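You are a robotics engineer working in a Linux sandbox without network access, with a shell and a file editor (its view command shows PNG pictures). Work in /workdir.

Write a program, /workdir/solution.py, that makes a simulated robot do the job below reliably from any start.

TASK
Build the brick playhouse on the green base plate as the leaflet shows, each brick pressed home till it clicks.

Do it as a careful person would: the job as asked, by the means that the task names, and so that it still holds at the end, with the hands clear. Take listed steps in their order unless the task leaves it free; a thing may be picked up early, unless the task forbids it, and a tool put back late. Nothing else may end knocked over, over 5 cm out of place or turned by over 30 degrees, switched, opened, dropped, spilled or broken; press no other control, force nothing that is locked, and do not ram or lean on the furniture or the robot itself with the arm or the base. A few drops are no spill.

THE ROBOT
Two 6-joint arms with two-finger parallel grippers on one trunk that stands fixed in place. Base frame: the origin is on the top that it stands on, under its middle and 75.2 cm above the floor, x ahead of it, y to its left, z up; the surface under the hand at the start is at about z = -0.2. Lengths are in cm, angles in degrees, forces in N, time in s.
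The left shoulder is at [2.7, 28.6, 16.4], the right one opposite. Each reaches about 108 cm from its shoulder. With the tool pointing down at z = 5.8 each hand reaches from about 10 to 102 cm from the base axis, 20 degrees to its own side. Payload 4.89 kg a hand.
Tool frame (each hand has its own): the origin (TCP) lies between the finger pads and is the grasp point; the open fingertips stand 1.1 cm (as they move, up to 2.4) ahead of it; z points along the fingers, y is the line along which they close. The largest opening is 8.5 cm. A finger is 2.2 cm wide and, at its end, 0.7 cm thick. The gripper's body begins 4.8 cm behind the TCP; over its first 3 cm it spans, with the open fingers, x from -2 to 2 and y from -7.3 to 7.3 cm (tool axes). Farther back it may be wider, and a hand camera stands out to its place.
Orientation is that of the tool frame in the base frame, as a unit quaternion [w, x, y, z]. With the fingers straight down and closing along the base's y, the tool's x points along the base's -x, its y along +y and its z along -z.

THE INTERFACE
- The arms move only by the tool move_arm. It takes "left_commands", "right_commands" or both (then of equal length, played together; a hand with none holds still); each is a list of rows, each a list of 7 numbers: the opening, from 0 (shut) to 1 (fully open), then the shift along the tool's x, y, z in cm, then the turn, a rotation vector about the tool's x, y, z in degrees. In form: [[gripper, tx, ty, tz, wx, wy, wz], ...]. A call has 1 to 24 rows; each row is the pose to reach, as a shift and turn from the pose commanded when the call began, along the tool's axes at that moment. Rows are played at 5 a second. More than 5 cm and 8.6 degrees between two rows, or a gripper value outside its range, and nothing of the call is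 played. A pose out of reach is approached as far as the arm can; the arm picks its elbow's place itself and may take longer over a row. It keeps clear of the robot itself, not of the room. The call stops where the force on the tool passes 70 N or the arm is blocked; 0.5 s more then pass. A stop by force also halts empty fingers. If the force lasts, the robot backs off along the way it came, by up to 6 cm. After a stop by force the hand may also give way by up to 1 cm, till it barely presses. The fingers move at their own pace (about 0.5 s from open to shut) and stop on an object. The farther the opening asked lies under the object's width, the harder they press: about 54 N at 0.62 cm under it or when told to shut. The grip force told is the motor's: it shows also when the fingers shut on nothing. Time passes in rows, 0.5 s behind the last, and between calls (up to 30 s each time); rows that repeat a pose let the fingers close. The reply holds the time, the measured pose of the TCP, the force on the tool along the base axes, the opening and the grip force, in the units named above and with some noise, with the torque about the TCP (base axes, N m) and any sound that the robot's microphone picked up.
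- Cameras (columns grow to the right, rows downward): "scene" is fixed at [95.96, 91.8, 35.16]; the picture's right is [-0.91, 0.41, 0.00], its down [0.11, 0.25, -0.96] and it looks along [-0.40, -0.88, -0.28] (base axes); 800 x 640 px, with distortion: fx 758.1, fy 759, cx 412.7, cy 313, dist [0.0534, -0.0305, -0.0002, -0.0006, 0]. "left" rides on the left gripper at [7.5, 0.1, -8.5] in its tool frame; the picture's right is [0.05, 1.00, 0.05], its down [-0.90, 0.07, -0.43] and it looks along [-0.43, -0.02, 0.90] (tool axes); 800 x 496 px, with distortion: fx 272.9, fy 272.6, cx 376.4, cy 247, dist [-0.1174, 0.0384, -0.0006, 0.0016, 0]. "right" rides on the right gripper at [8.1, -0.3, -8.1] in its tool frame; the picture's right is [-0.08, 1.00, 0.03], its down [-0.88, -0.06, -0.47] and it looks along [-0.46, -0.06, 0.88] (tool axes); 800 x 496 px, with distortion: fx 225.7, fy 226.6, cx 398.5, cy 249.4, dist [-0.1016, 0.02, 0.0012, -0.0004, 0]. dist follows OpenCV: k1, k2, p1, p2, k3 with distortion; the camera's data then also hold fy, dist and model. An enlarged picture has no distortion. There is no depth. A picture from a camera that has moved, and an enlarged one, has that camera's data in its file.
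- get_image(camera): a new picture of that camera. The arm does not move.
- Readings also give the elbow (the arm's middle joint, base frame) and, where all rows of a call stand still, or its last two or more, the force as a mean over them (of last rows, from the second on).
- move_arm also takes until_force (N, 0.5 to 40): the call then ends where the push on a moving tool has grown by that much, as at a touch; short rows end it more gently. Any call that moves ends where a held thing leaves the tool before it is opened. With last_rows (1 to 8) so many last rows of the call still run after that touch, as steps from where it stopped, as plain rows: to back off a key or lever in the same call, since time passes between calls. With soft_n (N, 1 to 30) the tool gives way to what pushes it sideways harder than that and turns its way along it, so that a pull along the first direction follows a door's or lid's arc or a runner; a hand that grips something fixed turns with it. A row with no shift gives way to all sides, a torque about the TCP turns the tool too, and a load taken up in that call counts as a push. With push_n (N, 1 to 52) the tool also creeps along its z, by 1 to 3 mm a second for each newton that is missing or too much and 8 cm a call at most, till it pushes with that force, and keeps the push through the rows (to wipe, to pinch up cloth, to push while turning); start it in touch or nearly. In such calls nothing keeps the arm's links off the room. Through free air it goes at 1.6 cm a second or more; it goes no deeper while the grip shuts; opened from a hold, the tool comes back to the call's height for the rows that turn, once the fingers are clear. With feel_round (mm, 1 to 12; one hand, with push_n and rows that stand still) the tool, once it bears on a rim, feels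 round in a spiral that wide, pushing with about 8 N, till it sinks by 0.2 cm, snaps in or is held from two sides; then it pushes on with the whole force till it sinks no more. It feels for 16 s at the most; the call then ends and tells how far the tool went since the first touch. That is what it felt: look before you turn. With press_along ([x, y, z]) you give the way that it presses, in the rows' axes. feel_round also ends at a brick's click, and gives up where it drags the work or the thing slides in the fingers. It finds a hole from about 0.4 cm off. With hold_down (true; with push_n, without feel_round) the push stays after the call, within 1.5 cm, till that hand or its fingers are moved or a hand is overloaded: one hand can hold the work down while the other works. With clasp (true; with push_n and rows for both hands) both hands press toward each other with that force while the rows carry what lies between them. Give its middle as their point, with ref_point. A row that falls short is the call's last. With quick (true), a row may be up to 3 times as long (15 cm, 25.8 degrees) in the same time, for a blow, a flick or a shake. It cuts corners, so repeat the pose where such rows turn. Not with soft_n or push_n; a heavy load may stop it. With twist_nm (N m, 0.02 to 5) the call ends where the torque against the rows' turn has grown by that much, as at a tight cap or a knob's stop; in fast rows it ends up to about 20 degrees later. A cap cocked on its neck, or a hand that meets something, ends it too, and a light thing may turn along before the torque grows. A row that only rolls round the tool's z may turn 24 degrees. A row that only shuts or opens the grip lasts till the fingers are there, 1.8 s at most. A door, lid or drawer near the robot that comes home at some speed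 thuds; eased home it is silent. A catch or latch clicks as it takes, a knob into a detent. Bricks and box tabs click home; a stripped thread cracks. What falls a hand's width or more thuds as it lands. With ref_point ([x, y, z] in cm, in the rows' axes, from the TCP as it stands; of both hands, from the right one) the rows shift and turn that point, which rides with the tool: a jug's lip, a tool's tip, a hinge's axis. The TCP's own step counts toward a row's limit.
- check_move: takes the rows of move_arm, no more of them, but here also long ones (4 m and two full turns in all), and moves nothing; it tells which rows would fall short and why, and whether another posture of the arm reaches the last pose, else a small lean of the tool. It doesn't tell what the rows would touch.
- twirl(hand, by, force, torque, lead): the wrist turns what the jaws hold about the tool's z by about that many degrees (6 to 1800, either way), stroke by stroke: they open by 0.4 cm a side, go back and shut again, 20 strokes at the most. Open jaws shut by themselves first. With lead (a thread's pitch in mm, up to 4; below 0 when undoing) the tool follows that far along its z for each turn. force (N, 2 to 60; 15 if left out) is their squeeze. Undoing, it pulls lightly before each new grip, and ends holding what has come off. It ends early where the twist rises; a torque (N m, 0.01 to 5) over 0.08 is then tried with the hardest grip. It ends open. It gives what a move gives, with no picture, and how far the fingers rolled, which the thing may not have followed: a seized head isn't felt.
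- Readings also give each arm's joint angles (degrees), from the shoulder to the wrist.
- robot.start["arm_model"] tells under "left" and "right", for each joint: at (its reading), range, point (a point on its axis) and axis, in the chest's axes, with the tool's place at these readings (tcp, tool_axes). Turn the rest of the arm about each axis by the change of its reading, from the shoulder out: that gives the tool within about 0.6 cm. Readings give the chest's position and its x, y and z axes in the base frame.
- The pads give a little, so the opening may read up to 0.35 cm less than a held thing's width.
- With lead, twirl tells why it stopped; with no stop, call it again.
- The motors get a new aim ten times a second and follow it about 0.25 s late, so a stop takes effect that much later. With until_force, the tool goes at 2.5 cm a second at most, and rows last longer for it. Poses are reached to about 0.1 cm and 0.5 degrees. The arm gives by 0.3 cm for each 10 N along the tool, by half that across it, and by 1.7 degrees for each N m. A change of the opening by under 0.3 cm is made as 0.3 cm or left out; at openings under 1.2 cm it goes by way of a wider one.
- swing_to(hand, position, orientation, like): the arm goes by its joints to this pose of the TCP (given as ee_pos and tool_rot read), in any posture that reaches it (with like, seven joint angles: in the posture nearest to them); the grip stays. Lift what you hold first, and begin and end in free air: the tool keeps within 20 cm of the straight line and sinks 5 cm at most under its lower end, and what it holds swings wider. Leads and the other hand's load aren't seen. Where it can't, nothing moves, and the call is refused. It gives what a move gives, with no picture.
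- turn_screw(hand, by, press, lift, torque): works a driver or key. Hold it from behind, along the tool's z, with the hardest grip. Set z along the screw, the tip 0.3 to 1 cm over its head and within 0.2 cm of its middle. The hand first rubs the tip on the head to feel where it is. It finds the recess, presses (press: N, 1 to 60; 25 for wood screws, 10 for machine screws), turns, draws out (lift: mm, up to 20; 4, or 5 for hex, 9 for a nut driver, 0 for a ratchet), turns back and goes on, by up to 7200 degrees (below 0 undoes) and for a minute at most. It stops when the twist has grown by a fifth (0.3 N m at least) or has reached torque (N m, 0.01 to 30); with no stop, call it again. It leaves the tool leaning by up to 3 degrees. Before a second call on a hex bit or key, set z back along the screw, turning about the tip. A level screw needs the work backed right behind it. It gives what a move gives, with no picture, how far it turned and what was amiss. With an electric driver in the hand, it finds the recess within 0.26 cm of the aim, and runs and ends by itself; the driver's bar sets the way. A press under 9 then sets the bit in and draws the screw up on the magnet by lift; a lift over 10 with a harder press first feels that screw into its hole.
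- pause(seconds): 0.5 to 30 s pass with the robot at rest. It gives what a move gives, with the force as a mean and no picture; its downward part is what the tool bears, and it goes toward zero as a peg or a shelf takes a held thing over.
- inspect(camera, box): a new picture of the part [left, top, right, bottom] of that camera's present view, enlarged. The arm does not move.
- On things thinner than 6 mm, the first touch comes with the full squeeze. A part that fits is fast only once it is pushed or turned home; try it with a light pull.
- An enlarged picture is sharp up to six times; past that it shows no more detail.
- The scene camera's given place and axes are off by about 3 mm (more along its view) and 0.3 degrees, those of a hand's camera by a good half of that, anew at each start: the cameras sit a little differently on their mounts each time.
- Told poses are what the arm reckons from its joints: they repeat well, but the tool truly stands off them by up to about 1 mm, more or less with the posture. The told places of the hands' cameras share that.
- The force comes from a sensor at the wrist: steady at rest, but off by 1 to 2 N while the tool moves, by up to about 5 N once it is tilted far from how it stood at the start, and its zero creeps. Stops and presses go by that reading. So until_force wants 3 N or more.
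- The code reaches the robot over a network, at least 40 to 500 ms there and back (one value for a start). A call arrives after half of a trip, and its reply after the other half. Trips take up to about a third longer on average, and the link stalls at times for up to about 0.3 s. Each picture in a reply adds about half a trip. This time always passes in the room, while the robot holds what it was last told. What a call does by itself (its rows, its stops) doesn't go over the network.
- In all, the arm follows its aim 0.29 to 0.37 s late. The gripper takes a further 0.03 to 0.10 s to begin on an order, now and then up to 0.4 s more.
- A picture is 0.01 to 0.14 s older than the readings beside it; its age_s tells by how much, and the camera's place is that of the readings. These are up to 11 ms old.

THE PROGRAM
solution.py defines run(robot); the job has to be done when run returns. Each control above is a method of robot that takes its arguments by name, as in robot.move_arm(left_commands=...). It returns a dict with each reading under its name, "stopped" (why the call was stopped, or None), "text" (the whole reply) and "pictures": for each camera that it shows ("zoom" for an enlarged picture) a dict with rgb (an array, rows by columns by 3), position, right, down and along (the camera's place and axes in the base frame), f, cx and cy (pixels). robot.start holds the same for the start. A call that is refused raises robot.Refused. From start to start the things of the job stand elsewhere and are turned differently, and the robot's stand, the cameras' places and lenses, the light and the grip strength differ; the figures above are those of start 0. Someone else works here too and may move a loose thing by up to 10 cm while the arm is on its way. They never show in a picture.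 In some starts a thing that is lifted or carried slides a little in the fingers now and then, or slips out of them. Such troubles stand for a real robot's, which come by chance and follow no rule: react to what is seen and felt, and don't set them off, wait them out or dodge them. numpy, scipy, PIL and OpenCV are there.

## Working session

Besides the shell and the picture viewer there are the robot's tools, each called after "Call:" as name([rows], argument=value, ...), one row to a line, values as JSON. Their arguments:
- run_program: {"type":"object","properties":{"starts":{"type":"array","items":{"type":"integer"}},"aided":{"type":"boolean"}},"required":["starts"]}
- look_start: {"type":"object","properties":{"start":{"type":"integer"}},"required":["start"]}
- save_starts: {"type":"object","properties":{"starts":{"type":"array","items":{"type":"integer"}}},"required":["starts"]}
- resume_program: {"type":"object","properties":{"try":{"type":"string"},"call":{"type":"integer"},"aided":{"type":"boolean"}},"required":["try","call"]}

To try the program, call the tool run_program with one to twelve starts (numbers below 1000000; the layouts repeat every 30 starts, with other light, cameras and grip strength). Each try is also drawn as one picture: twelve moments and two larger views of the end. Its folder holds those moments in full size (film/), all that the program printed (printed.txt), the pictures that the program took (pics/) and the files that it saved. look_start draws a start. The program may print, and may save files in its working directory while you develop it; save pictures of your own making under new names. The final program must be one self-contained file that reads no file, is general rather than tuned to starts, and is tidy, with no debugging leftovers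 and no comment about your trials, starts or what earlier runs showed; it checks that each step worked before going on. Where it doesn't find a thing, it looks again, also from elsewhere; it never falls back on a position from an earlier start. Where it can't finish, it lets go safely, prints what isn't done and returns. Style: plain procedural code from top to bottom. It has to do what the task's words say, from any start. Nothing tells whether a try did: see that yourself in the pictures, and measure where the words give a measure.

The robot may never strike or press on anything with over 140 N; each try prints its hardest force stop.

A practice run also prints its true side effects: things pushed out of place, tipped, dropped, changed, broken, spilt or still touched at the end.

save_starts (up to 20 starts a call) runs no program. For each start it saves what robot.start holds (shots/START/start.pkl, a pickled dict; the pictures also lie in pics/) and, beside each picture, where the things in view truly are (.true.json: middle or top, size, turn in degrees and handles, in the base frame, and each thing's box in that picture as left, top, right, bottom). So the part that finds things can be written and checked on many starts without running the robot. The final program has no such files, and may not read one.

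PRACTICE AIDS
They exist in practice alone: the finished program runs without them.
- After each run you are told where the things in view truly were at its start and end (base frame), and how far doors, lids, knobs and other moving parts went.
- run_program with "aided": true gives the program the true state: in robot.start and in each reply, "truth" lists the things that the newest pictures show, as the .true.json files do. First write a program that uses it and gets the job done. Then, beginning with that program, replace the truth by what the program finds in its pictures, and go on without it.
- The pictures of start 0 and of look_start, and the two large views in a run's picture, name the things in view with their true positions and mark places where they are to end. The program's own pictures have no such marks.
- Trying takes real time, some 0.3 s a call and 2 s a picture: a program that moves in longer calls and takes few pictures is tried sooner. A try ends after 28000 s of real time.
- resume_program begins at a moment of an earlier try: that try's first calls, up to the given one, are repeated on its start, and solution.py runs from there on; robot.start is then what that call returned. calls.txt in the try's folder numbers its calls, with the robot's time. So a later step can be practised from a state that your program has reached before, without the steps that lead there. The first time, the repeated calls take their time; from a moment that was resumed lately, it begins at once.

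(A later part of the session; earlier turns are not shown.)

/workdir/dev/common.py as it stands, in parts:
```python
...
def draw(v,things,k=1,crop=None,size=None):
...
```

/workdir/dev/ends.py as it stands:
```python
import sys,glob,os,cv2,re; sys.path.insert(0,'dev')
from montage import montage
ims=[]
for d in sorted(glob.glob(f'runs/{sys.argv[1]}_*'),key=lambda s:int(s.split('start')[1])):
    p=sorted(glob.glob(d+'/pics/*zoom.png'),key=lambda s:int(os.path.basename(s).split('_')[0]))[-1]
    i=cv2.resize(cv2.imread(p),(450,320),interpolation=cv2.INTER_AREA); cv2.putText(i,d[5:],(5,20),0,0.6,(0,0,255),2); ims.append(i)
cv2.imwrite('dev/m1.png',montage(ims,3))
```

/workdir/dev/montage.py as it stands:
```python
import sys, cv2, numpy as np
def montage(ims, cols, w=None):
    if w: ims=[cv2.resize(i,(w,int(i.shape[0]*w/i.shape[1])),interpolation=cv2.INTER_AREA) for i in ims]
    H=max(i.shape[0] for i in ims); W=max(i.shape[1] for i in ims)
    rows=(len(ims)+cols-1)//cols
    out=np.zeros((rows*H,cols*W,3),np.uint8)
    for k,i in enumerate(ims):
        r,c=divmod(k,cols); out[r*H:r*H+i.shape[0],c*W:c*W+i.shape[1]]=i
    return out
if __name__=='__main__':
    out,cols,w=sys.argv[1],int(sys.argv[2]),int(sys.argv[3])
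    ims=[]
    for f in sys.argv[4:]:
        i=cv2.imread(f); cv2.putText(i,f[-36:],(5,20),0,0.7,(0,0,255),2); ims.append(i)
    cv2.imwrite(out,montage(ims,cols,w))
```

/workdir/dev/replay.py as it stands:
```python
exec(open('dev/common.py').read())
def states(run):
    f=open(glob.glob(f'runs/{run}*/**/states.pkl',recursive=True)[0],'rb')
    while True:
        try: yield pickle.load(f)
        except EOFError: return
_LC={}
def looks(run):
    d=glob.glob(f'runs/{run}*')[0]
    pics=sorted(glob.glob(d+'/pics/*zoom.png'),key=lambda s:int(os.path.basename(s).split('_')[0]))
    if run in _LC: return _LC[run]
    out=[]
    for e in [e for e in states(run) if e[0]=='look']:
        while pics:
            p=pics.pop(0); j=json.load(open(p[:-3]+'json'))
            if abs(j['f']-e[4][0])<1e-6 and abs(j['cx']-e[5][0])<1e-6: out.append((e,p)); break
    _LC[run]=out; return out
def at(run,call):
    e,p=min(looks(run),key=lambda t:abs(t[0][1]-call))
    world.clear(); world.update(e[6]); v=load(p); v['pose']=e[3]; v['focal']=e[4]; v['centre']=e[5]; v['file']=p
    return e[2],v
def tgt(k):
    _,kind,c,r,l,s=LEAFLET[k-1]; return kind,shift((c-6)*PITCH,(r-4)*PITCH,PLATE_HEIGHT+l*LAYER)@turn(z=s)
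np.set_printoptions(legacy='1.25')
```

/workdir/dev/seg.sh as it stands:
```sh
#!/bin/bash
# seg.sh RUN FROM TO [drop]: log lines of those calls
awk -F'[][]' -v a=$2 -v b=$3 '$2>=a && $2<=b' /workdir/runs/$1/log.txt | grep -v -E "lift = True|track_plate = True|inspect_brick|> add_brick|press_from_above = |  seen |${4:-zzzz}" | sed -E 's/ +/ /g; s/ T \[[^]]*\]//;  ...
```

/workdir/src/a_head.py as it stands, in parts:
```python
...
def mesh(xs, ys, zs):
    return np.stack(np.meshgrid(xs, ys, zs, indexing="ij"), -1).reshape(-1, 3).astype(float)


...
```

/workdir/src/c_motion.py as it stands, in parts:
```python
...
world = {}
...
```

View /workdir/dev/m1.png

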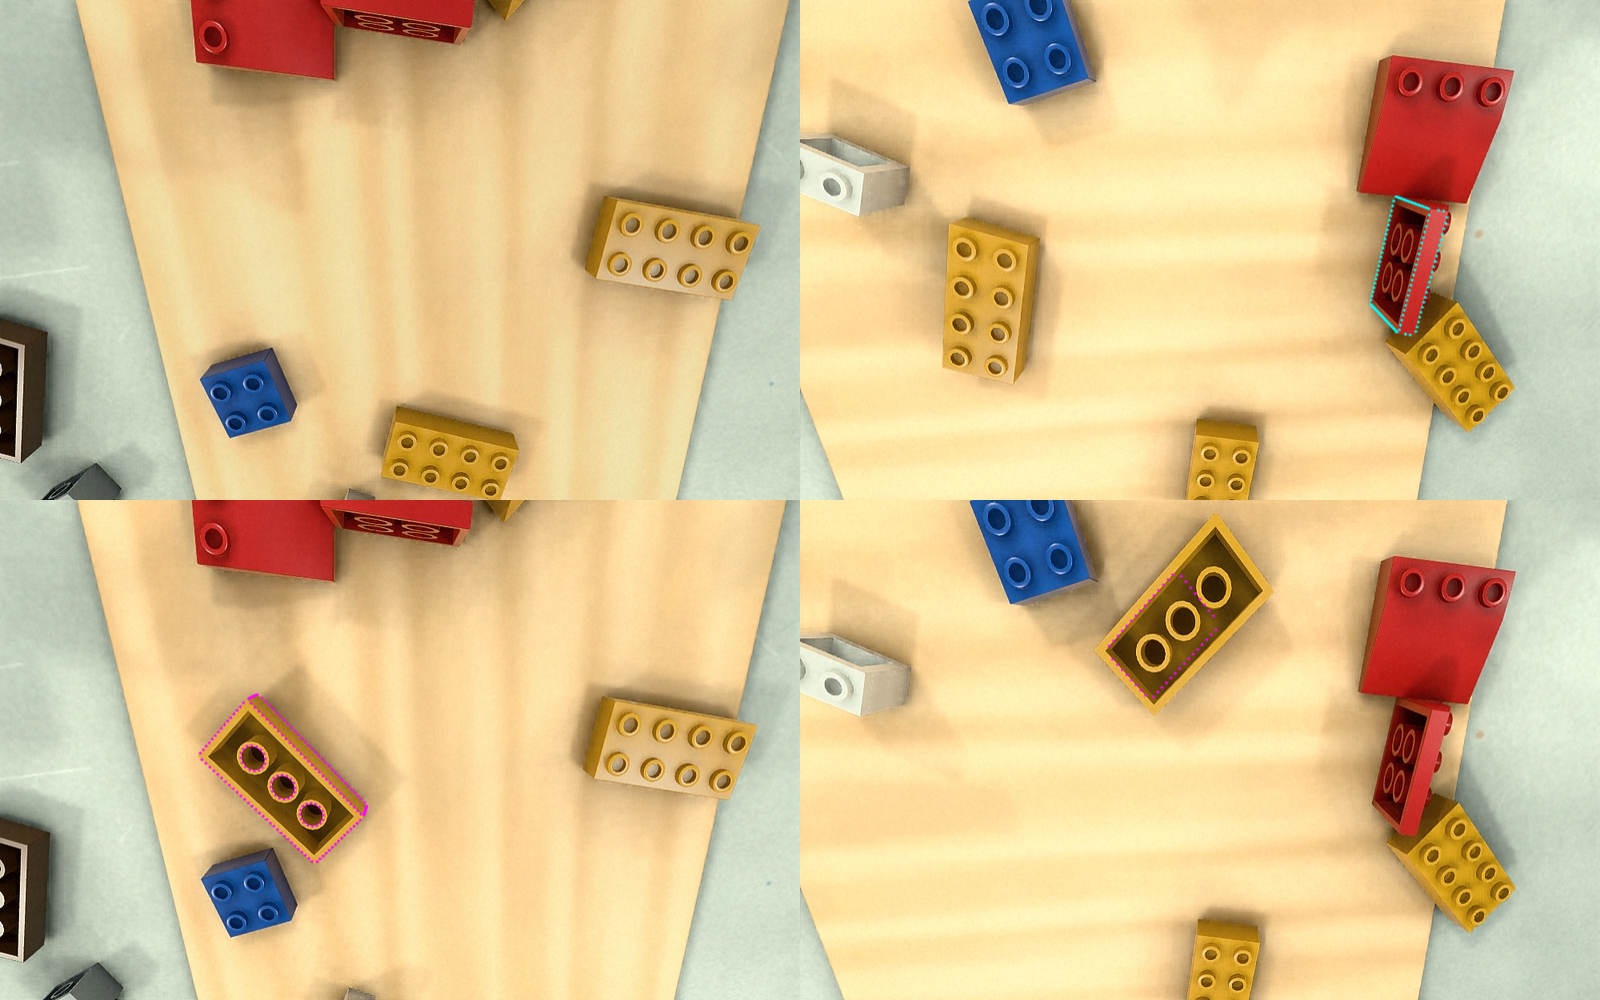

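Call:
run_program(starts=[16,17,18,19,20,21,22,23])

```text
start 16: the program ran to its end; ended at 1098 s after 598 calls; force stops 0; side effects: none; picture: runs/020_start16/film.png
truly, at the start (base frame, cm): green base plate middle [46.5, -5.2, -0.1], turned -38.0 degrees; brown two-by-four brick middle [45.4, -44.3, 1.3], turned 107.0 degrees; brown two-by-four brick middle [53.5, 41.3, 1.3], turned 32.0 degrees; brown two-by-four brick middle [67.5, 43.8, 1.3], turned 24.0 degrees; white one-by-two window frame middle [60.2, -41.0, 2.3], turned -119.0 degrees; yellow two-by-four brick middle [44.5, 38.5, 1.3], turned 9.0 degrees; yellow two-by-four brick middle [39.3, 39.3, 1.3], turned 96.0 degrees; yellow two-by-two brick middle [53.2, -41.1, 1.3], turned 118.0 degrees; yellow two-by-two brick middle [71.9, 31.2, 0.9], turned -81.0 degrees; yellow two-by-four brick middle [42.1, -29.2, 1.3], turned 70.0 degrees; yellow two-by-four brick middle [50.5, -25.8, 1.3], turned 102.0 degrees; yellow two-by-six brick middle [48.6, 21.9, 1.3], turned 58.0 degrees; red three-by-three sloped brick middle [63.8, -24.7, 1.3], turned -9.0 degrees; red three-by-three sloped brick middle [67.2, -48.5, 1.3], turned -98.0 degrees; red three-by-three sloped brick middle [66.1, -37.6, 1.3], turned -178.0 degrees; red three-by-three sloped brick middle [58.2, -31.2, 1.3], turned -42.0 degrees
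truly, at the end (base frame, cm): green base plate middle [47.1, -5.5, -0.1], turned -40.0 degrees; brown two-by-four brick middle [48.8, -11.1, 1.1], turned 140.0 degrees; brown two-by-four brick middle [54.3, -9.5, 1.1], turned 50.0 degrees; brown two-by-four brick middle [49.4, -5.3, 1.1], turned 50.0 degrees; white one-by-two window frame middle [48.2, -11.7, 4.0], turned 140.0 degrees; yellow two-by-four brick middle [47.3, -7.8, 3.1], turned -130.0 degrees; yellow two-by-four brick middle [52.2, -11.9, 3.1], turned 50.0 degrees; yellow two-by-two brick middle [55.3, -8.2, 3.1], turned -130.0 degrees; yellow two-by-two brick middle [50.4, -4.1, 3.1], turned -40.0 degrees; yellow two-by-four brick middle [47.3, -7.8, 5.0], turned 50.0 degrees; yellow two-by-four brick middle [52.2, -11.9, 5.0], turned 50.0 degrees; yellow two-by-six brick middle [52.9, -6.2, 5.0], turned -40.0 degrees; red three-by-three sloped brick middle [54.2, -8.3, 6.9], turned -40.0 degrees; red three-by-three sloped brick middle [50.5, -5.3, 6.9], turned 140.0 degrees; red three-by-three sloped brick middle [47.4, -8.9, 6.9], turned 140.0 degrees; red three-by-three sloped brick middle [51.1, -12.0, 6.9], turned -40.0 degrees
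built 19 real 1293

start 17: the program ran to its end; ended at 959 s after 603 calls; force stops 0; side effects: none; picture: runs/020_start17/film.png
truly, at the start (base frame, cm): green base plate middle [54.0, -8.7, -0.5], turned -163.0 degrees; brown two-by-four brick middle [51.1, -40.0, 1.0], turned -148.0 degrees; brown two-by-four brick middle [44.2, -30.9, 1.0], turned -86.0 degrees; brown two-by-four brick middle [59.3, 42.8, 1.0], turned -36.0 degrees; white one-by-two window frame middle [71.3, -25.1, 1.9], turned -39.0 degrees; yellow two-by-four brick middle [43.3, 22.9, 1.0], turned 121.0 degrees; yellow two-by-four brick middle [57.4, 33.7, 1.0], turned 134.0 degrees; yellow two-by-two brick middle [48.3, 32.1, 1.0], turned 94.0 degrees; yellow two-by-two brick middle [49.6, 40.6, 1.0], turned 135.0 degrees; yellow two-by-four brick middle [50.4, -32.0, 1.0], turned -177.0 degrees; yellow two-by-four brick middle [42.1, 39.2, 1.0], turned -93.0 degrees; yellow two-by-six brick middle [33.3, 38.6, 1.0], turned 168.0 degrees; red three-by-three sloped brick middle [67.1, -36.9, 1.0], turned 101.0 degrees; red three-by-three sloped brick middle [63.3, -46.4, 1.0], turned -129.0 degrees; red three-by-three sloped brick middle [43.6, -47.5, 0.8], turned 51.0 degrees; red three-by-three sloped brick middle [60.9, -31.2, 1.0], turned -18.0 degrees
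truly, at the end (base frame, cm): green base plate middle [54.3, -8.8, -0.5], turned -164.0 degrees; brown two-by-four brick middle [61.5, -5.0, 0.8], turned -74.0 degrees; brown two-by-four brick middle [55.4, -6.8, 0.8], turned -74.0 degrees; brown two-by-four brick middle [59.8, -10.5, 0.8], turned 16.0 degrees; white one-by-two window frame middle [60.0, -11.3, 3.7], turned -164.0 degrees; yellow two-by-four brick middle [56.3, -9.9, 2.8], turned 106.0 degrees; yellow two-by-four brick middle [62.4, -8.1, 2.7], turned 106.0 degrees; yellow two-by-two brick middle [61.1, -3.4, 2.7], turned 106.0 degrees; yellow two-by-two brick middle [54.9, -5.2, 2.7], turned -74.0 degrees; yellow two-by-four brick middle [56.3, -9.8, 4.7], turned 106.0 degrees; yellow two-by-four brick middle [62.4, -8.0, 4.7], turned -74.0 degrees; yellow two-by-six brick middle [58.0, -4.3, 4.7], turned -164.0 degrees; red three-by-three sloped brick middle [57.3, -10.4, 6.6], turned -164.0 degrees; red three-by-three sloped brick middle [55.9, -5.8, 6.6], turned -164.0 degrees; red three-by-three sloped brick middle [60.5, -4.4, 6.6], turned 16.0 degrees; red three-by-three sloped brick middle [61.9, -9.0, 6.6], turned 16.0 degrees
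built 19 real 1167

start 18: the program ran to its end; ended at 1256 s after 646 calls; force stops 0; side effects: none; picture: runs/020_start18/film.png
truly, at the start (base frame, cm): green base plate middle [50.6, 7.2, -0.1], turned 86.0 degrees; brown two-by-four brick middle [60.9, -10.3, 1.2], turned -117.0 degrees; brown two-by-four brick middle [49.7, 48.7, 1.4], turned 92.0 degrees; brown two-by-four brick middle [61.7, -24.4, 1.4], turned -5.0 degrees; white one-by-two window frame middle [66.4, 36.6, 2.3], turned 52.0 degrees; yellow two-by-four brick middle [36.4, -16.2, 1.4], turned 149.0 degrees; yellow two-by-four brick middle [53.8, -21.5, 1.4], turned -57.0 degrees; yellow two-by-two brick middle [44.3, 51.0, 1.4], turned 175.0 degrees; yellow two-by-two brick middle [52.1, 24.1, 1.1], turned -121.0 degrees; yellow two-by-four brick middle [40.4, 44.0, 1.4], turned 96.0 degrees; yellow two-by-four brick middle [57.2, -29.9, 1.4], turned 16.0 degrees; yellow two-by-six brick middle [46.8, -10.8, 1.4], turned -180.0 degrees; red three-by-three sloped brick middle [59.3, 36.8, 1.4], turned -58.0 degrees; red three-by-three sloped brick middle [57.8, 29.2, 1.4], turned -17.0 degrees; red three-by-three sloped brick middle [37.6, 33.5, 1.4], turned 97.0 degrees; red three-by-three sloped brick middle [57.6, 48.7, 1.4], turned 61.0 degrees
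truly, at the end (base frame, cm): green base plate middle [50.8, 6.5, -0.1], turned 84.0 degrees; brown two-by-four brick middle [54.4, 10.9, 1.2], turned -96.0 degrees; brown two-by-four brick middle [49.3, 8.2, 1.2], turned -6.0 degrees; brown two-by-four brick middle [50.0, 14.6, 1.2], turned -6.0 degrees; white one-by-two window frame middle [55.2, 10.8, 4.1], turned 84.0 degrees; yellow two-by-four brick middle [53.1, 14.3, 5.0], turned 174.0 degrees; yellow two-by-four brick middle [52.5, 7.9, 3.1], turned -6.0 degrees; yellow two-by-two brick middle [47.7, 8.4, 3.1], turned -96.0 degrees; yellow two-by-two brick middle [48.4, 14.7, 3.1], turned -6.0 degrees; yellow two-by-four brick middle [52.5, 7.9, 5.0], turned -6.0 degrees; yellow two-by-four brick middle [53.2, 14.3, 3.1], turned 174.0 degrees; yellow two-by-six brick middle [48.1, 11.6, 5.0], turned -96.0 degrees; red three-by-three sloped brick middle [49.1, 13.9, 7.0], turned 84.0 degrees; red three-by-three sloped brick middle [53.9, 13.4, 7.0], turned 84.0 degrees; red three-by-three sloped brick middle [53.4, 8.6, 7.0], turned -96.0 degrees; red three-by-three sloped brick middle [48.6, 9.1, 7.0], turned -96.0 degrees
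built 19 real 1555

start 19: the program ran to its end; ended at 1115 s after 612 calls; force stops 0; side effects: none; picture: runs/020_start19/film.png
truly, at the start (base frame, cm): green base plate middle [49.2, 6.5, -0.2], turned 58.0 degrees; brown two-by-four brick middle [37.2, -39.6, 0.9], turned -39.0 degrees; brown two-by-four brick middle [45.6, -23.4, 1.2], turned 81.0 degrees; brown two-by-four brick middle [70.0, 34.3, 1.2], turned -10.0 degrees; white one-by-two window frame middle [59.8, -40.1, 2.2], turned -135.0 degrees; yellow two-by-four brick middle [47.0, 24.7, 1.2], turned 93.0 degrees; yellow two-by-four brick middle [69.0, 48.0, 0.9], turned 42.0 degrees; yellow two-by-two brick middle [44.4, -14.7, 1.2], turned 70.0 degrees; yellow two-by-two brick middle [64.6, 29.2, 1.2], turned -123.0 degrees; yellow two-by-four brick middle [35.1, -19.3, 1.2], turned -157.0 degrees; yellow two-by-four brick middle [76.2, 46.3, 0.9], turned -108.0 degrees; yellow two-by-six brick middle [55.7, 22.8, 1.2], turned 172.0 degrees; red three-by-three sloped brick middle [63.3, -21.9, 1.2], turned 173.0 degrees; red three-by-three sloped brick middle [54.1, -31.5, 1.2], turned -9.0 degrees; red three-by-three sloped brick middle [37.6, -31.3, 1.2], turned -180.0 degrees; red three-by-three sloped brick middle [53.6, -18.0, 1.2], turned 169.0 degrees
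truly, at the end (base frame, cm): green base plate middle [50.0, 6.7, -0.2], turned 58.0 degrees; brown two-by-four brick middle [52.8, 14.3, 1.0], turned 148.0 degrees; brown two-by-four brick middle [55.2, 9.1, 1.0], turned 58.0 degrees; brown two-by-four brick middle [49.4, 8.9, 1.0], turned -32.0 degrees; white one-by-two window frame middle [55.9, 8.6, 3.9], turned -122.0 degrees; yellow two-by-four brick middle [52.2, 7.2, 3.0], turned -32.0 degrees; yellow two-by-four brick middle [55.5, 12.6, 4.9], turned 148.0 degrees; yellow two-by-two brick middle [51.4, 15.1, 3.0], turned 148.0 degrees; yellow two-by-two brick middle [48.1, 9.7, 3.0], turned -122.0 degrees; yellow two-by-four brick middle [55.5, 12.6, 3.0], turned 148.0 degrees; yellow two-by-four brick middle [52.2, 7.2, 4.9], turned 148.0 degrees; yellow two-by-six brick middle [49.7, 12.4, 4.9], turned -122.0 degrees; red three-by-three sloped brick middle [49.2, 10.0, 6.8], turned -122.0 degrees; red three-by-three sloped brick middle [55.8, 11.5, 6.8], turned 58.0 degrees; red three-by-three sloped brick middle [51.7, 14.0, 6.8], turned 58.0 degrees; red three-by-three sloped brick middle [53.3, 7.4, 6.8], turned -122.0 degrees
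built 19 real 1279

start 20: the program ran to its end; ended at 992 s after 556 calls; force stops 0; side effects: none; picture: runs/020_start20/film.png
truly, at the start (base frame, cm): green base plate middle [50.7, 3.9, 0.2], turned 168.0 degrees; brown two-by-four brick middle [44.7, -43.2, 1.6], turned 78.0 degrees; brown two-by-four brick middle [64.2, 35.4, 1.6], turned 132.0 degrees; brown two-by-four brick middle [57.5, 42.8, 1.6], turned -92.0 degrees; white one-by-two window frame middle [59.9, -29.3, 2.6], turned 12.0 degrees; yellow two-by-four brick middle [42.2, 25.8, 1.6], turned 67.0 degrees; yellow two-by-four brick middle [43.7, -21.3, 1.6], turned -22.0 degrees; yellow two-by-two brick middle [41.9, -30.5, 1.6], turned 126.0 degrees; yellow two-by-two brick middle [67.2, 23.9, 1.6], turned -123.0 degrees; yellow two-by-four brick middle [34.8, -28.5, 1.6], turned -82.0 degrees; yellow two-by-four brick middle [69.7, 39.1, 1.6], turned -59.0 degrees; yellow two-by-six brick middle [51.7, 26.4, 1.6], turned 119.0 degrees; red three-by-three sloped brick middle [53.7, -19.1, 1.6], turned 85.0 degrees; red three-by-three sloped brick middle [57.2, -46.1, 0.8], turned -88.0 degrees; red three-by-three sloped brick middle [36.9, -44.0, 1.6], turned -5.0 degrees; red three-by-three sloped brick middle [51.2, -26.9, 1.6], turned -103.0 degrees
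truly, at the end (base frame, cm): green base plate middle [51.1, 3.9, 0.2], turned 168.0 degrees; brown two-by-four brick middle [55.1, -0.3, 1.5], turned -12.0 degrees; brown two-by-four brick middle [53.0, 5.1, 1.5], turned -102.0 degrees; brown two-by-four brick middle [59.2, 3.7, 1.5], turned -102.0 degrees; white one-by-two window frame middle [54.9, -1.1, 4.4], turned -12.0 degrees; yellow two-by-four brick middle [52.3, 2.0, 3.4], turned 78.0 degrees; yellow two-by-four brick middle [58.5, 0.6, 5.3], turned -102.0 degrees; yellow two-by-two brick middle [59.6, 5.3, 3.4], turned -102.0 degrees; yellow two-by-two brick middle [53.3, 6.7, 3.4], turned -12.0 degrees; yellow two-by-four brick middle [58.5, 0.6, 3.4], turned -102.0 degrees; yellow two-by-four brick middle [52.3, 2.0, 5.3], turned -102.0 degrees; yellow two-by-six brick middle [56.4, 6.0, 5.3], turned 168.0 degrees; red three-by-three sloped brick middle [53.9, 5.7, 7.2], turned 168.0 degrees; red three-by-three sloped brick middle [58.6, 4.7, 7.2], turned -12.0 degrees; red three-by-three sloped brick middle [57.6, 0.0, 7.2], turned -12.0 degrees; red three-by-three sloped brick middle [52.9, 1.0, 7.2], turned 168.0 degrees
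built 19 real 1155

start 21: the program ran to its end; ended at 916 s after 596 calls; force stops 0; side effects: none; picture: runs/020_start21/film.png
truly, at the start (base frame, cm): green base plate middle [61.6, 2.8, -0.1], turned -146.0 degrees; brown two-by-four brick middle [44.7, -42.4, 1.3], turned -169.0 degrees; brown two-by-four brick middle [57.5, 34.2, 1.3], turned 130.0 degrees; brown two-by-four brick middle [61.7, 42.5, 1.3], turned -17.0 degrees; white one-by-two window frame middle [60.8, -37.2, 2.3], turned -114.0 degrees; yellow two-by-four brick middle [45.7, 23.3, 1.3], turned 122.0 degrees; yellow two-by-four brick middle [70.7, 39.8, 1.3], turned 180.0 degrees; yellow two-by-two brick middle [35.4, -17.0, 1.3], turned 167.0 degrees; yellow two-by-two brick middle [63.1, 24.9, 1.3], turned -70.0 degrees; yellow two-by-four brick middle [38.7, -27.3, 1.3], turned 25.0 degrees; yellow two-by-four brick middle [40.9, -18.9, 1.3], turned 65.0 degrees; yellow two-by-six brick middle [45.9, 36.3, 1.3], turned -85.0 degrees; red three-by-three sloped brick middle [61.1, -14.4, 1.3], turned 24.0 degrees; red three-by-three sloped brick middle [64.3, -28.3, 1.3], turned -37.0 degrees; red three-by-three sloped brick middle [53.3, -38.3, 1.3], turned -11.0 degrees; red three-by-three sloped brick middle [53.2, -25.4, 1.3], turned -82.0 degrees
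truly, at the end (base frame, cm): green base plate middle [61.4, 3.0, -0.1], turned -147.0 degrees; brown two-by-four brick middle [61.8, 5.2, 1.2], turned -57.0 degrees; brown two-by-four brick middle [67.2, 8.8, 1.2], turned 123.0 degrees; brown two-by-four brick middle [67.2, 3.0, 1.2], turned 33.0 degrees; white one-by-two window frame middle [67.6, 2.3, 4.1], turned -147.0 degrees; yellow two-by-four brick middle [63.6, 2.6, 3.1], turned 123.0 degrees; yellow two-by-four brick middle [68.9, 6.1, 3.1], turned 123.0 degrees; yellow two-by-two brick middle [61.0, 6.6, 3.1], turned 33.0 degrees; yellow two-by-two brick middle [66.3, 10.1, 3.1], turned 123.0 degrees; yellow two-by-four brick middle [63.6, 2.6, 5.0], turned 123.0 degrees; yellow two-by-four brick middle [69.0, 6.1, 5.0], turned 123.0 degrees; yellow two-by-six brick middle [63.6, 8.3, 5.0], turned -147.0 degrees; red three-by-three sloped brick middle [62.1, 6.4, 6.9], turned -147.0 degrees; red three-by-three sloped brick middle [64.7, 2.3, 6.9], turned -146.0 degrees; red three-by-three sloped brick middle [66.1, 9.0, 6.9], turned 33.0 degrees; red three-by-three sloped brick middle [68.7, 5.0, 6.9], turned 33.0 degrees
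built 19 real 1057

start 22: the program ran to its end; ended at 1059 s after 562 calls; force stops 0; side effects: none; picture: runs/020_start22/film.png
truly, at the start (base frame, cm): green base plate middle [49.9, 7.1, -0.4], turned -14.0 degrees; brown two-by-four brick middle [37.3, -22.5, 1.1], turned -160.0 degrees; brown two-by-four brick middle [43.3, -16.6, 1.1], turned -135.0 degrees; brown two-by-four brick middle [71.7, 39.0, 1.1], turned -70.0 degrees; white one-by-two window frame middle [45.9, -35.1, 2.0], turned 53.0 degrees; yellow two-by-four brick middle [71.0, 30.4, 1.1], turned 131.0 degrees; yellow two-by-four brick middle [39.5, 52.1, 1.1], turned 159.0 degrees; yellow two-by-two brick middle [63.4, -12.1, 1.1], turned 57.0 degrees; yellow two-by-two brick middle [53.4, 43.8, 1.1], turned -133.0 degrees; yellow two-by-four brick middle [52.8, -36.1, 1.1], turned -49.0 degrees; yellow two-by-four brick middle [53.3, 34.3, 1.1], turned -167.0 degrees; yellow two-by-six brick middle [59.7, 51.7, 1.1], turned -19.0 degrees; red three-by-three sloped brick middle [59.2, -18.3, 1.1], turned 169.0 degrees; red three-by-three sloped brick middle [52.6, -12.4, 1.1], turned 107.0 degrees; red three-by-three sloped brick middle [37.0, -33.7, 1.1], turned 31.0 degrees; red three-by-three sloped brick middle [51.4, -24.9, 1.1], turned 158.0 degrees
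truly, at the end (base frame, cm): green base plate middle [50.3, 6.9, -0.4], turned -15.0 degrees; brown two-by-four brick middle [54.1, 2.5, 0.9], turned 165.0 degrees; brown two-by-four brick middle [58.4, 6.3, 0.9], turned -105.0 degrees; brown two-by-four brick middle [52.3, 8.0, 0.9], turned 75.0 degrees; white one-by-two window frame middle [53.9, 1.7, 3.8], turned -15.0 degrees; yellow two-by-four brick middle [57.6, 3.2, 4.8], turned 75.0 degrees; yellow two-by-four brick middle [51.4, 4.9, 4.8], turned 75.0 degrees; yellow two-by-two brick middle [58.9, 7.9, 2.8], turned 75.0 degrees; yellow two-by-two brick middle [52.7, 9.5, 2.8], turned -15.0 degrees; yellow two-by-four brick middle [51.4, 4.9, 2.8], turned 75.0 degrees; yellow two-by-four brick middle [57.6, 3.2, 2.8], turned -105.0 degrees; yellow two-by-six brick middle [55.8, 8.7, 4.8], turned -15.0 degrees; red three-by-three sloped brick middle [57.9, 7.3, 6.7], turned -15.0 degrees; red three-by-three sloped brick middle [53.2, 8.6, 6.7], turned 165.0 degrees; red three-by-three sloped brick middle [56.6, 2.7, 6.7], turned -15.0 degrees; red three-by-three sloped brick middle [52.0, 3.9, 6.7], turned 165.0 degrees
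built 19 real 1232

start 23: the program ran to its end; ended at 1169 s after 713 calls; force stops 0; side effects: none; picture: runs/020_start23/film.png
truly, at the start (base frame, cm): green base plate middle [48.5, 5.2, -0.3], turned 43.0 degrees; brown two-by-four brick middle [54.5, 51.6, 1.1], turned -49.0 degrees; brown two-by-four brick middle [56.0, 30.7, 1.1], turned 164.0 degrees; brown two-by-four brick middle [55.8, -36.8, 1.1], turned 152.0 degrees; white one-by-two window frame middle [69.7, -20.0, 1.3], turned -59.0 degrees; yellow two-by-four brick middle [37.1, -30.3, 1.1], turned 74.0 degrees; yellow two-by-four brick middle [49.7, -24.8, 1.1], turned 110.0 degrees; yellow two-by-two brick middle [63.1, 29.0, 1.1], turned 154.0 degrees; yellow two-by-two brick middle [64.2, -11.2, 1.1], turned 156.0 degrees; yellow two-by-four brick middle [64.9, 41.1, 1.1], turned 94.0 degrees; yellow two-by-four brick middle [41.4, -19.4, 1.1], turned 90.0 degrees; yellow two-by-six brick middle [60.5, -27.8, 1.1], turned -64.0 degrees; red three-by-three sloped brick middle [47.1, 43.3, 1.1], turned -143.0 degrees; red three-by-three sloped brick middle [42.4, 50.5, 1.1], turned 82.0 degrees; red three-by-three sloped brick middle [36.6, -37.0, 1.0], turned -86.0 degrees; red three-by-three sloped brick middle [46.6, 29.3, 1.1], turned 173.0 degrees
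truly, at the end (base frame, cm): green base plate middle [48.3, 5.6, -0.3], turned 42.0 degrees; brown two-by-four brick middle [48.5, 7.9, 0.9], turned -48.0 degrees; brown two-by-four brick middle [53.2, 12.1, 0.9], turned 132.0 degrees; brown two-by-four brick middle [54.0, 6.4, 0.9], turned -138.0 degrees; white one-by-two window frame middle [54.6, 5.8, 3.8], turned -139.0 degrees; yellow two-by-four brick middle [50.6, 5.5, 2.9], turned -48.0 degrees; yellow two-by-four brick middle [55.4, 9.7, 2.9], turned 132.0 degrees; yellow two-by-two brick middle [47.4, 9.1, 2.9], turned -138.0 degrees; yellow two-by-two brick middle [52.2, 13.3, 2.9], turned -138.0 degrees; yellow two-by-four brick middle [50.6, 5.5, 4.8], turned 132.0 degrees; yellow two-by-four brick middle [55.4, 9.7, 4.8], turned -48.0 degrees; yellow two-by-six brick middle [49.8, 11.2, 4.8], turned 42.0 degrees; red three-by-three sloped brick middle [51.7, 5.4, 6.7], turned -138.0 degrees; red three-by-three sloped brick middle [55.3, 8.6, 6.7], turned 42.0 degrees; red three-by-three sloped brick middle [48.5, 9.0, 6.7], turned -138.0 degrees; red three-by-three sloped brick middle [52.1, 12.2, 6.7], turned 42.0 degrees
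built 19 real 1341
```

```bash
cd /workdir && cp -r src dev/keep/src_020 && python3 dev/sum.py 020 | cut -c1-220; python3 dev/stand.py 020; python3 dev/ends.py 020
```

```text
020_start16 ok 19 clicks 19 Fmax 41.4 prep:huntx3 b4@152:noclick b10@306:noclick,TAKEFAIL,find,low4 b14@422:top b15@452:top b16@482:noclick b17@510:noclick
020_start17 ok 19 clicks 19 Fmax 49.4 prep:LEANT b1@51:TAKEFAIL,find b4@140:LEANTx5 b13@367:LEANTx6 b14@391:THUD,SLIP,top,LAY,find,LEANTx3 b15@439:SLIP,top,LAY,find,RELAY,STAND
020_start18 ok 19 clicks 19 Fmax 39.1 b1@50:NOPLATE b2@79:top b3@118:NOPLATE b6@198:top b9@290:top b10@328:top b11@365:top b13@429:top b14@467:top b15@499:top b19@611:STAND
020_start19 ok 19 clicks 19 Fmax 38.8 b4@124:noclick b10@278:LEANTx2 b14@374:top b15@406:top b16@437:noclick b18@494:THUD,SLIP,LAYx3,findx3,RELAYx2,STAND,huntx2
020_start20 ok 19 clicks 19 Fmax 35.8 b14@368:top b15@400:top b16@431:noclick b17@456:noclick,low4 b18@491:noclick
020_start21 ok 19 clicks 19 Fmax 28.3 b1@52:NOPLATE b9@253:SLIP,LAY,find,LEANTx2 b14@394:SLIP,top,LAY,find b15@442:THUD,SLIP,top,LAY,find
020_start22 ok 19 clicks 20 Fmax 44.2 b12@330:POP,noclick b14@389:top b15@422:top
020_start23 ok 19 clicks 19 Fmax 41.8 b14@374:top b15@405:SLIPx2,top,TAKEFAILx10,LAYx2,findx2,RELAYx12,STAND b17@598:noclick b18@629:noclick,LAY,find,RELAY
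020_start16 [ 28.9   1.2 -12.8] moved [ 0.3 -0.5 -1.2]
020_start17 [30.4 -8.5  2.4] moved [ 1.1 -0.3  4.7]
020_start18 [29.1  5.7  2.4] moved [ 0.2  0.9 -3.9]
020_start19 [33.9 10.1 -7.4] moved [ 0.8 -0.5 -3.5]
020_start20 [ 28.2   1.7 -11. ] moved [0.1 0.1 0. ]
020_start21 [31.4 -4.3 -9.1] moved [ 0.4  0.7 -0.1]
020_start22 [ 30.6   7.  -13. ] moved [ 1.  -0.2 -2.5]
020_start23 [30.5  3.7 -4.4] moved [ 1.1  0.2 -3.9]
```

View /workdir/dev/m1.png

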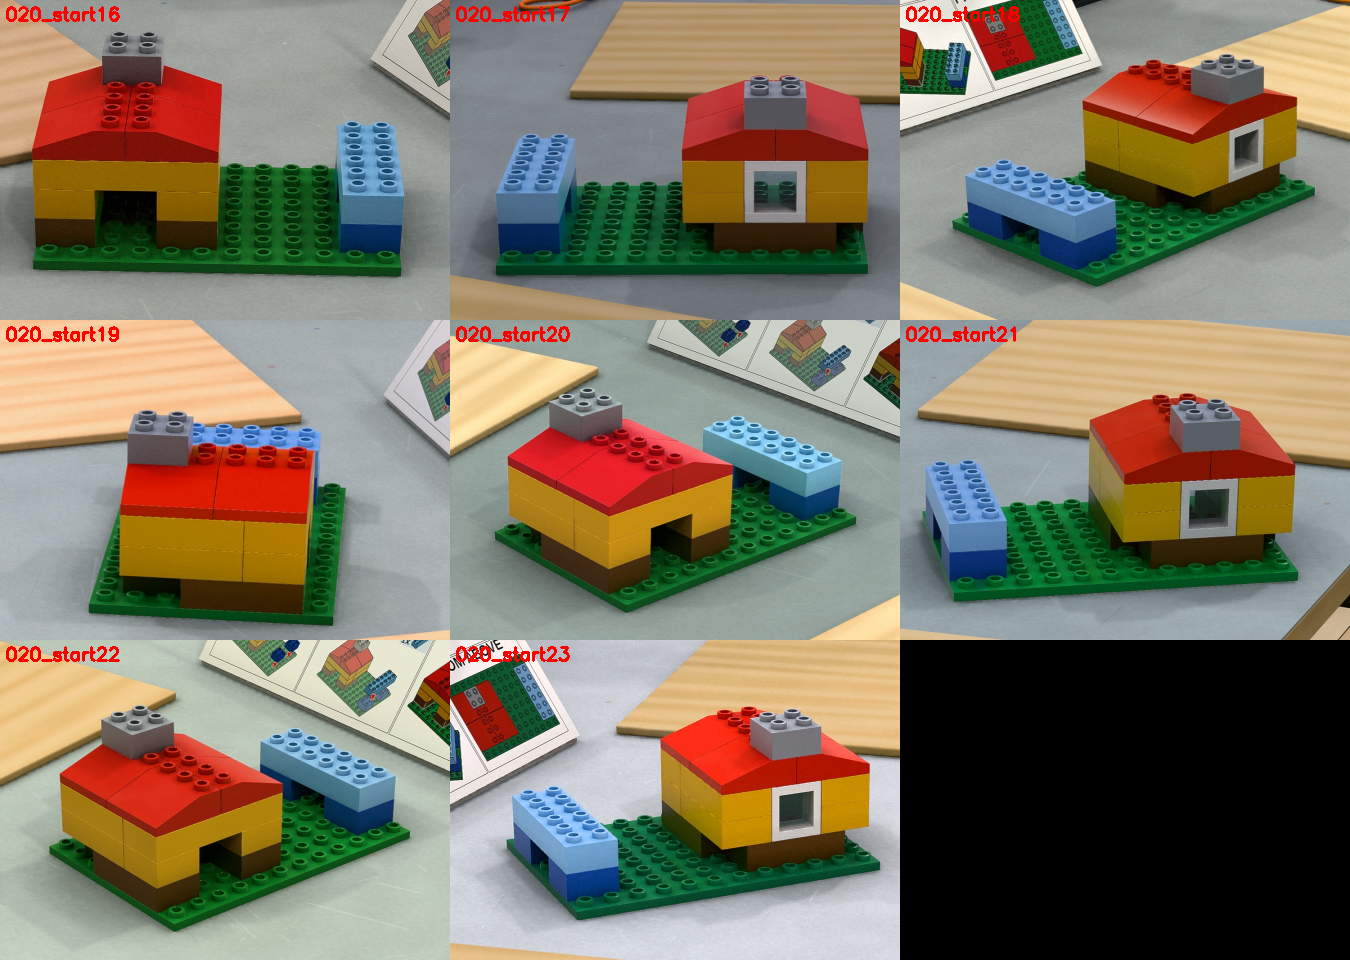

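```bash
cd /workdir && W=190 dev/seg.sh 020_start23 405 470 "loose|watch_stand" | head -110
```

```text
[405] find_under_hand = q0.98 gap8.52[ 0.16 -0.81 -8.36]y-179.8t[-0.4 -0.2]
[405] seat_error = (0.047, [-0.01 -0.03 -0.05 -0.07]) 
[405] add_brick = True 
[405] === brick 15 t 641.3 real 761
[405] None 
[405] > put_stand_back ()
[407] > push_stand ([-2.6 16. 4.5], [1 0 0], 3.759)
[409] move l 25 [30.94 20.29 6.91]y79.7t[24.5 -0. ] F [7.1, -0.6, 5.2] gap 0.0
[410] push_stand = None 
[412] put_stand_back = True 
[412] None 
[412] > put_stand_back ()
[413] put_stand_back = False 
[413] > lay_better (roof slope [ 36.96 -36.91 -0.18]y4.0t[ 1.4 -17.1] q1.00 v29, [-2.4 -2.4 6.4]y90.0t[0. 0.])
[417] pick 
[417] plan_lay = [63. -4. -0.92]y0.0t[0. 0.] 
[421] move r 4 [ 36.69 -37. 2.84]y4.2t[1.8 0.2] F [0.2, 0.1, 0.0] gap 5.8
[421] reach_round = True 
[422] move r [ 36.68 -36.99 2.87]y4.2t[1.8 0.2] F [-3.8, 0.9, 10.6] gap 4.68
[423] move r [ 36.63 -36.95 4.03]y4.2t[1.6 0.2] F [-0.1, 0.6, -0.6] gap 3.76 row 3 (right hand): the held thing left the tool
[424] take = True 
[424] > lay_down (right, [63. -4. -0.92]y0.0t[0. 0.])
[426] > find_again (right, roof slope, [ 36.63 -36.95 4.03])
[428] find_again = None 
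[428] lay_down = None 
[428] lay_better = True 
[428] None 
[428] > put_stand_back ()
[430] put_stand_back = False 
[430] > lay_better (roof slope [ 36.75 -37.46 -0.19]y5.8t[ -0.6 -18.6] q0.99 v24, [-2.4 -2.4 6.4]y90.0t[0. 0.])
[434] pick 
[434] plan_lay = [63. -4. -0.92]y-180.0t[0. 0.] 
[439] move r 4 [ 36.34 -37.42 2.84]y-174.3t[ 0.4 -0.4] F [0.4, -0.4, 0.6] gap 5.72
[439] reach_round = True 
[440] move r [ 36.48 -37.51 3.24]y-174.2t[1.4 0. ] F [-0.2, -0.2, 1.9] gap 3.83 row 2 (right hand): the held thing left the tool
[442] take = False 
[442] lay_better = True 
[442] None 
[442] > put_stand_back ()
[445] put_stand_back = False 
[445] > lay_better (roof slope [ 36.75 -37.46 -0.19]y5.8t[ -0.6 -18.6] q0.99 v24, [-2.4 -2.4 6.4]y90.0t[0. 0.])
[449] pick 
[449] plan_lay = [63. -4. -0.92]y-0.0t[0. 0.] 
[451] take = False 
[451] lay_better = True 
[451] None 
[451] > put_stand_back ()
[453] put_stand_back = False 
[453] > lay_better (roof slope [ 36.75 -37.46 -0.19]y5.8t[ -0.6 -18.6] q0.99 v24, [-2.4 -2.4 6.4]y90.0t[0. 0.])
[457] pick 
[457] plan_lay = [63. -4. -0.92]y-0.0t[0. 0.] 
[459] take = False 
[459] lay_better = True 
[459] None 
[459] > put_stand_back ()
[461] put_stand_back = False 
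[461] > lay_better (roof slope [ 36.75 -37.46 -0.19]y5.8t[ -0.6 -18.6] q0.99 v24, [-2.4 -2.4 6.4]y90.0t[0. 0.])
[465] pick 
[465] plan_lay = [63. -4. -0.92]y-180.0t[0. 0.] 
[468] take = False 
[468] lay_better = True 
[468] None 
[468] > put_stand_back ()
```

```bash
cd /workdir && W=190 dev/seg.sh 020_start23 470 580 "loose|watch_stand|put_stand|None $|lay_better = |pick $" | head -70; cat > dev/t20.py <<'E'
exec(open('dev/replay.py').read())
ims=[]
for call in (419,428,437,451,468):
    hand,v=at('020_start23',call); b=[b for b in world['loose'] if b['kind']=='roof slope']
    ims.append(draw(v,b,crop=np.array([36.7,-37,1])+mesh([-6,6],[-6,6],[0]),size=400))
cv2.imwrite('dev/m1.png',np.hstack(ims))
E
python3 dev/t20.py
```

```text
[471] > lay_better (roof slope [ 36.75 -37.46 -0.19]y5.8t[ -0.6 -18.6] q0.99 v24, [-2.4 -2.4 6.4]y90.0t[0. 0.])
[475] pick 
[475] plan_lay = [63. -4. -0.9]y-90.0t[ 0. -0.6] 
[477] take = False 
[477] None 
[479] > lay_better (roof slope [ 36.75 -37.46 -0.19]y5.8t[ -0.6 -18.6] q0.99 v24, [-2.4 -2.4 6.4]y90.0t[0. 0.])
[483] pick 
[483] plan_lay = [63. -4. -0.92]y-0.0t[0. 0.] 
[485] take = False 
[485] None 
[487] > lay_better (roof slope [ 36.75 -37.46 -0.19]y5.8t[ -0.6 -18.6] q0.99 v24, [-2.4 -2.4 6.4]y90.0t[0. 0.])
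[491] pick 
[491] plan_lay = [63. -4. -0.92]y-0.0t[0. 0.] 
[493] take = False 
[493] None 
[495] > lay_better (roof slope [ 36.75 -37.46 -0.19]y5.8t[ -0.6 -18.6] q0.99 v24, [-2.4 -2.4 6.4]y90.0t[0. 0.])
[499] pick 
[499] plan_lay = [63. -4. -0.92]y-180.0t[0. 0.] 
[502] take = False 
[502] None 
[505] > lay_better (roof slope [ 36.75 -37.46 -0.19]y5.8t[ -0.6 -18.6] q0.99 v24, [-2.4 -2.4 6.4]y90.0t[0. 0.])
[509] pick 
[509] plan_lay = [63. -4. -0.9]y-90.0t[ 0. -0.6] 
[511] take = False 
[511] None 
[513] > lay_better (roof slope [ 36.75 -37.46 -0.19]y5.8t[ -0.6 -18.6] q0.99 v24, [-2.4 -2.4 6.4]y90.0t[0. 0.])
[517] pick 
[517] plan_lay = [63. -4. -0.92]y-0.0t[0. 0.] 
[519] take = False 
[519] None 
[521] > lay_better (roof slope [ 36.75 -37.46 -0.19]y5.8t[ -0.6 -18.6] q0.99 v24, [-2.4 -2.4 6.4]y90.0t[0. 0.])
[525] pick 
[525] plan_lay = [63. -4. -0.16]y-90.0t[ 0. -18.6] 
[529] move r 4 [ 38.17 -37.35 2.26]y5.4t[-0.5 57.9] F [-3.3, -0.8, -0.5] gap 5.72
[530] move r 4 [ 37.44 -37.35 1.82]y5.3t[-0.7 58.3] F [-2.8, -0.9, -0.6] gap 5.72
[530] reach_round = True 
[532] move r [ 37.44 -37.34 3.08]y5.4t[-0.6 58.3] F [-3.4, -0.7, -0.6] gap 4.76
[533] take = True 
[533] > lay_down (right, [63. -4. -0.16]y-90.0t[ 0. -18.6])
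[536] move r 4 [62.97 -4.7 1.83]y-90.0t[ 0. 58.2] F [-0.3, -1.9, 3.6] gap 4.76
[537] move r 4 [62.98 -4.7 1.82]y-90.0t[-0.1 58.3] F [-0.1, -1.1, 2.2] gap 4.76 row 3 (
[539] > find_again (right, roof slope, [62.98 -4.7 1.82])
[541] find_again = None 
[541] lay_down = None 
[541] pick(right roof slope [62.98 -2.55 -0.93]y-87.5t[1.5 0.5] q0.95 v24 tips[-0.8 1.6 2.04]y180.0t[0. 0.] w0.9 gap1.5 c4.5) 
[544] pick(right roof slope [62.95 -2.51 -1.04]y-87.6t[0.4 1. ] q0.95 v24 tips[-0.8 1.6 2.04]y180.0t[0. 0.] w0.9 gap1.5 c4.5) 
[548] move r 4 [64.58 -1.61 3.41]y92.4t[0.5 0.2] F [0.3, 1.0, 1.0] gap 1.48 row 16 
[549] reach_round = True 
[552] take = True 
[552] seat_error = (18.350, [-5.25 -5.29 -5.24 -5.27]) 
[554] find_under_hand = q0.84 gap0.92[-0.84 1.62 -4.44]y-180.0t[-0.3 0.6]
[554] seat_error = (0.298, [3.42 3.42 3.36 3.36]) 
[555] move r 5 [49.01 10.54 10.25]y132.4t[-0.1 0.7] F [-1.2, 0.7, 4.4] gap 0.92
[556] find_under_hand = q0.82 gap0.92[-0.84 1.62 -4.46]y-179.8t[-0.1 0.5]
[556] seat_error = (0.040, [0.3 0.31 0.33 0.33]) 
[556] seat_error = (0.014, [0.37 0.37 0.39 0.39]) 
[560] find_under_hand = q1.00 gap8.52[-0.72 1.43 -8.76]y179.2t[-0.1 0.5]
[560] seat_error = (0.029, [0.3 0.31 0.32 0.33]) 
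[560] > press_from_above (right, roof slope, [-2.4 -2.4 6.4]y90.0t[0. 0.], [48.52 9. 5.79]y-48.4t[ 0.1 -0.2])
[562] move r 5 [47.76 8.55 9.67]y131.6t[0. 0.] F [0.4, 1.0, 1.4] gap 0.0 row 13 
[563] move r [47.76 8.55 9.66]y131.6t[-0.1 -0. ] F [-1.4, -0.7, 7.6] gap 0.0
[564] move r [47.75 8.55 9.64]y131.6t[-0.3 0. ] F [-0.3, -0.9, 13.1] gap 0.0
[565] move r [47.76 8.54 9.62]y131.6t[-0.4 -0. ] F [-1.9, 0.4, 17.2] gap 0.0
[566] move r [47.74 8.5 9.62]y131.6t[-0.7 -0.1] F [-0.7, 0.5, 23.1] gap 0.0
[567] move r [47.74 8.5 9.6 ]y131.6t[-0.8 -0.1] F [-2.2, -1.0, 29.8] gap 0.0
[568] move r [47.69 8.46 9.39]y131.6t[-0.9 -0. ] F [-2.3, -0.4, 32.7] gap 0.0
[569] move r [47.68 8.45 9.38]y131.6t[-1.1 -0. ] F [-1.4, -0.5, 38.4] gap 0.0
[570] move r [47.72 8.51 9.29]y131.6t[-1.4 0.1] F [-0.1, -1.3, 41.8] gap 0.0 heard: click
[571] press = True 
[574] find_under_hand = q0.98 gap8.48[-0.19 -0.74 -8.36]y-179.9t[-1.6 0.3]
```

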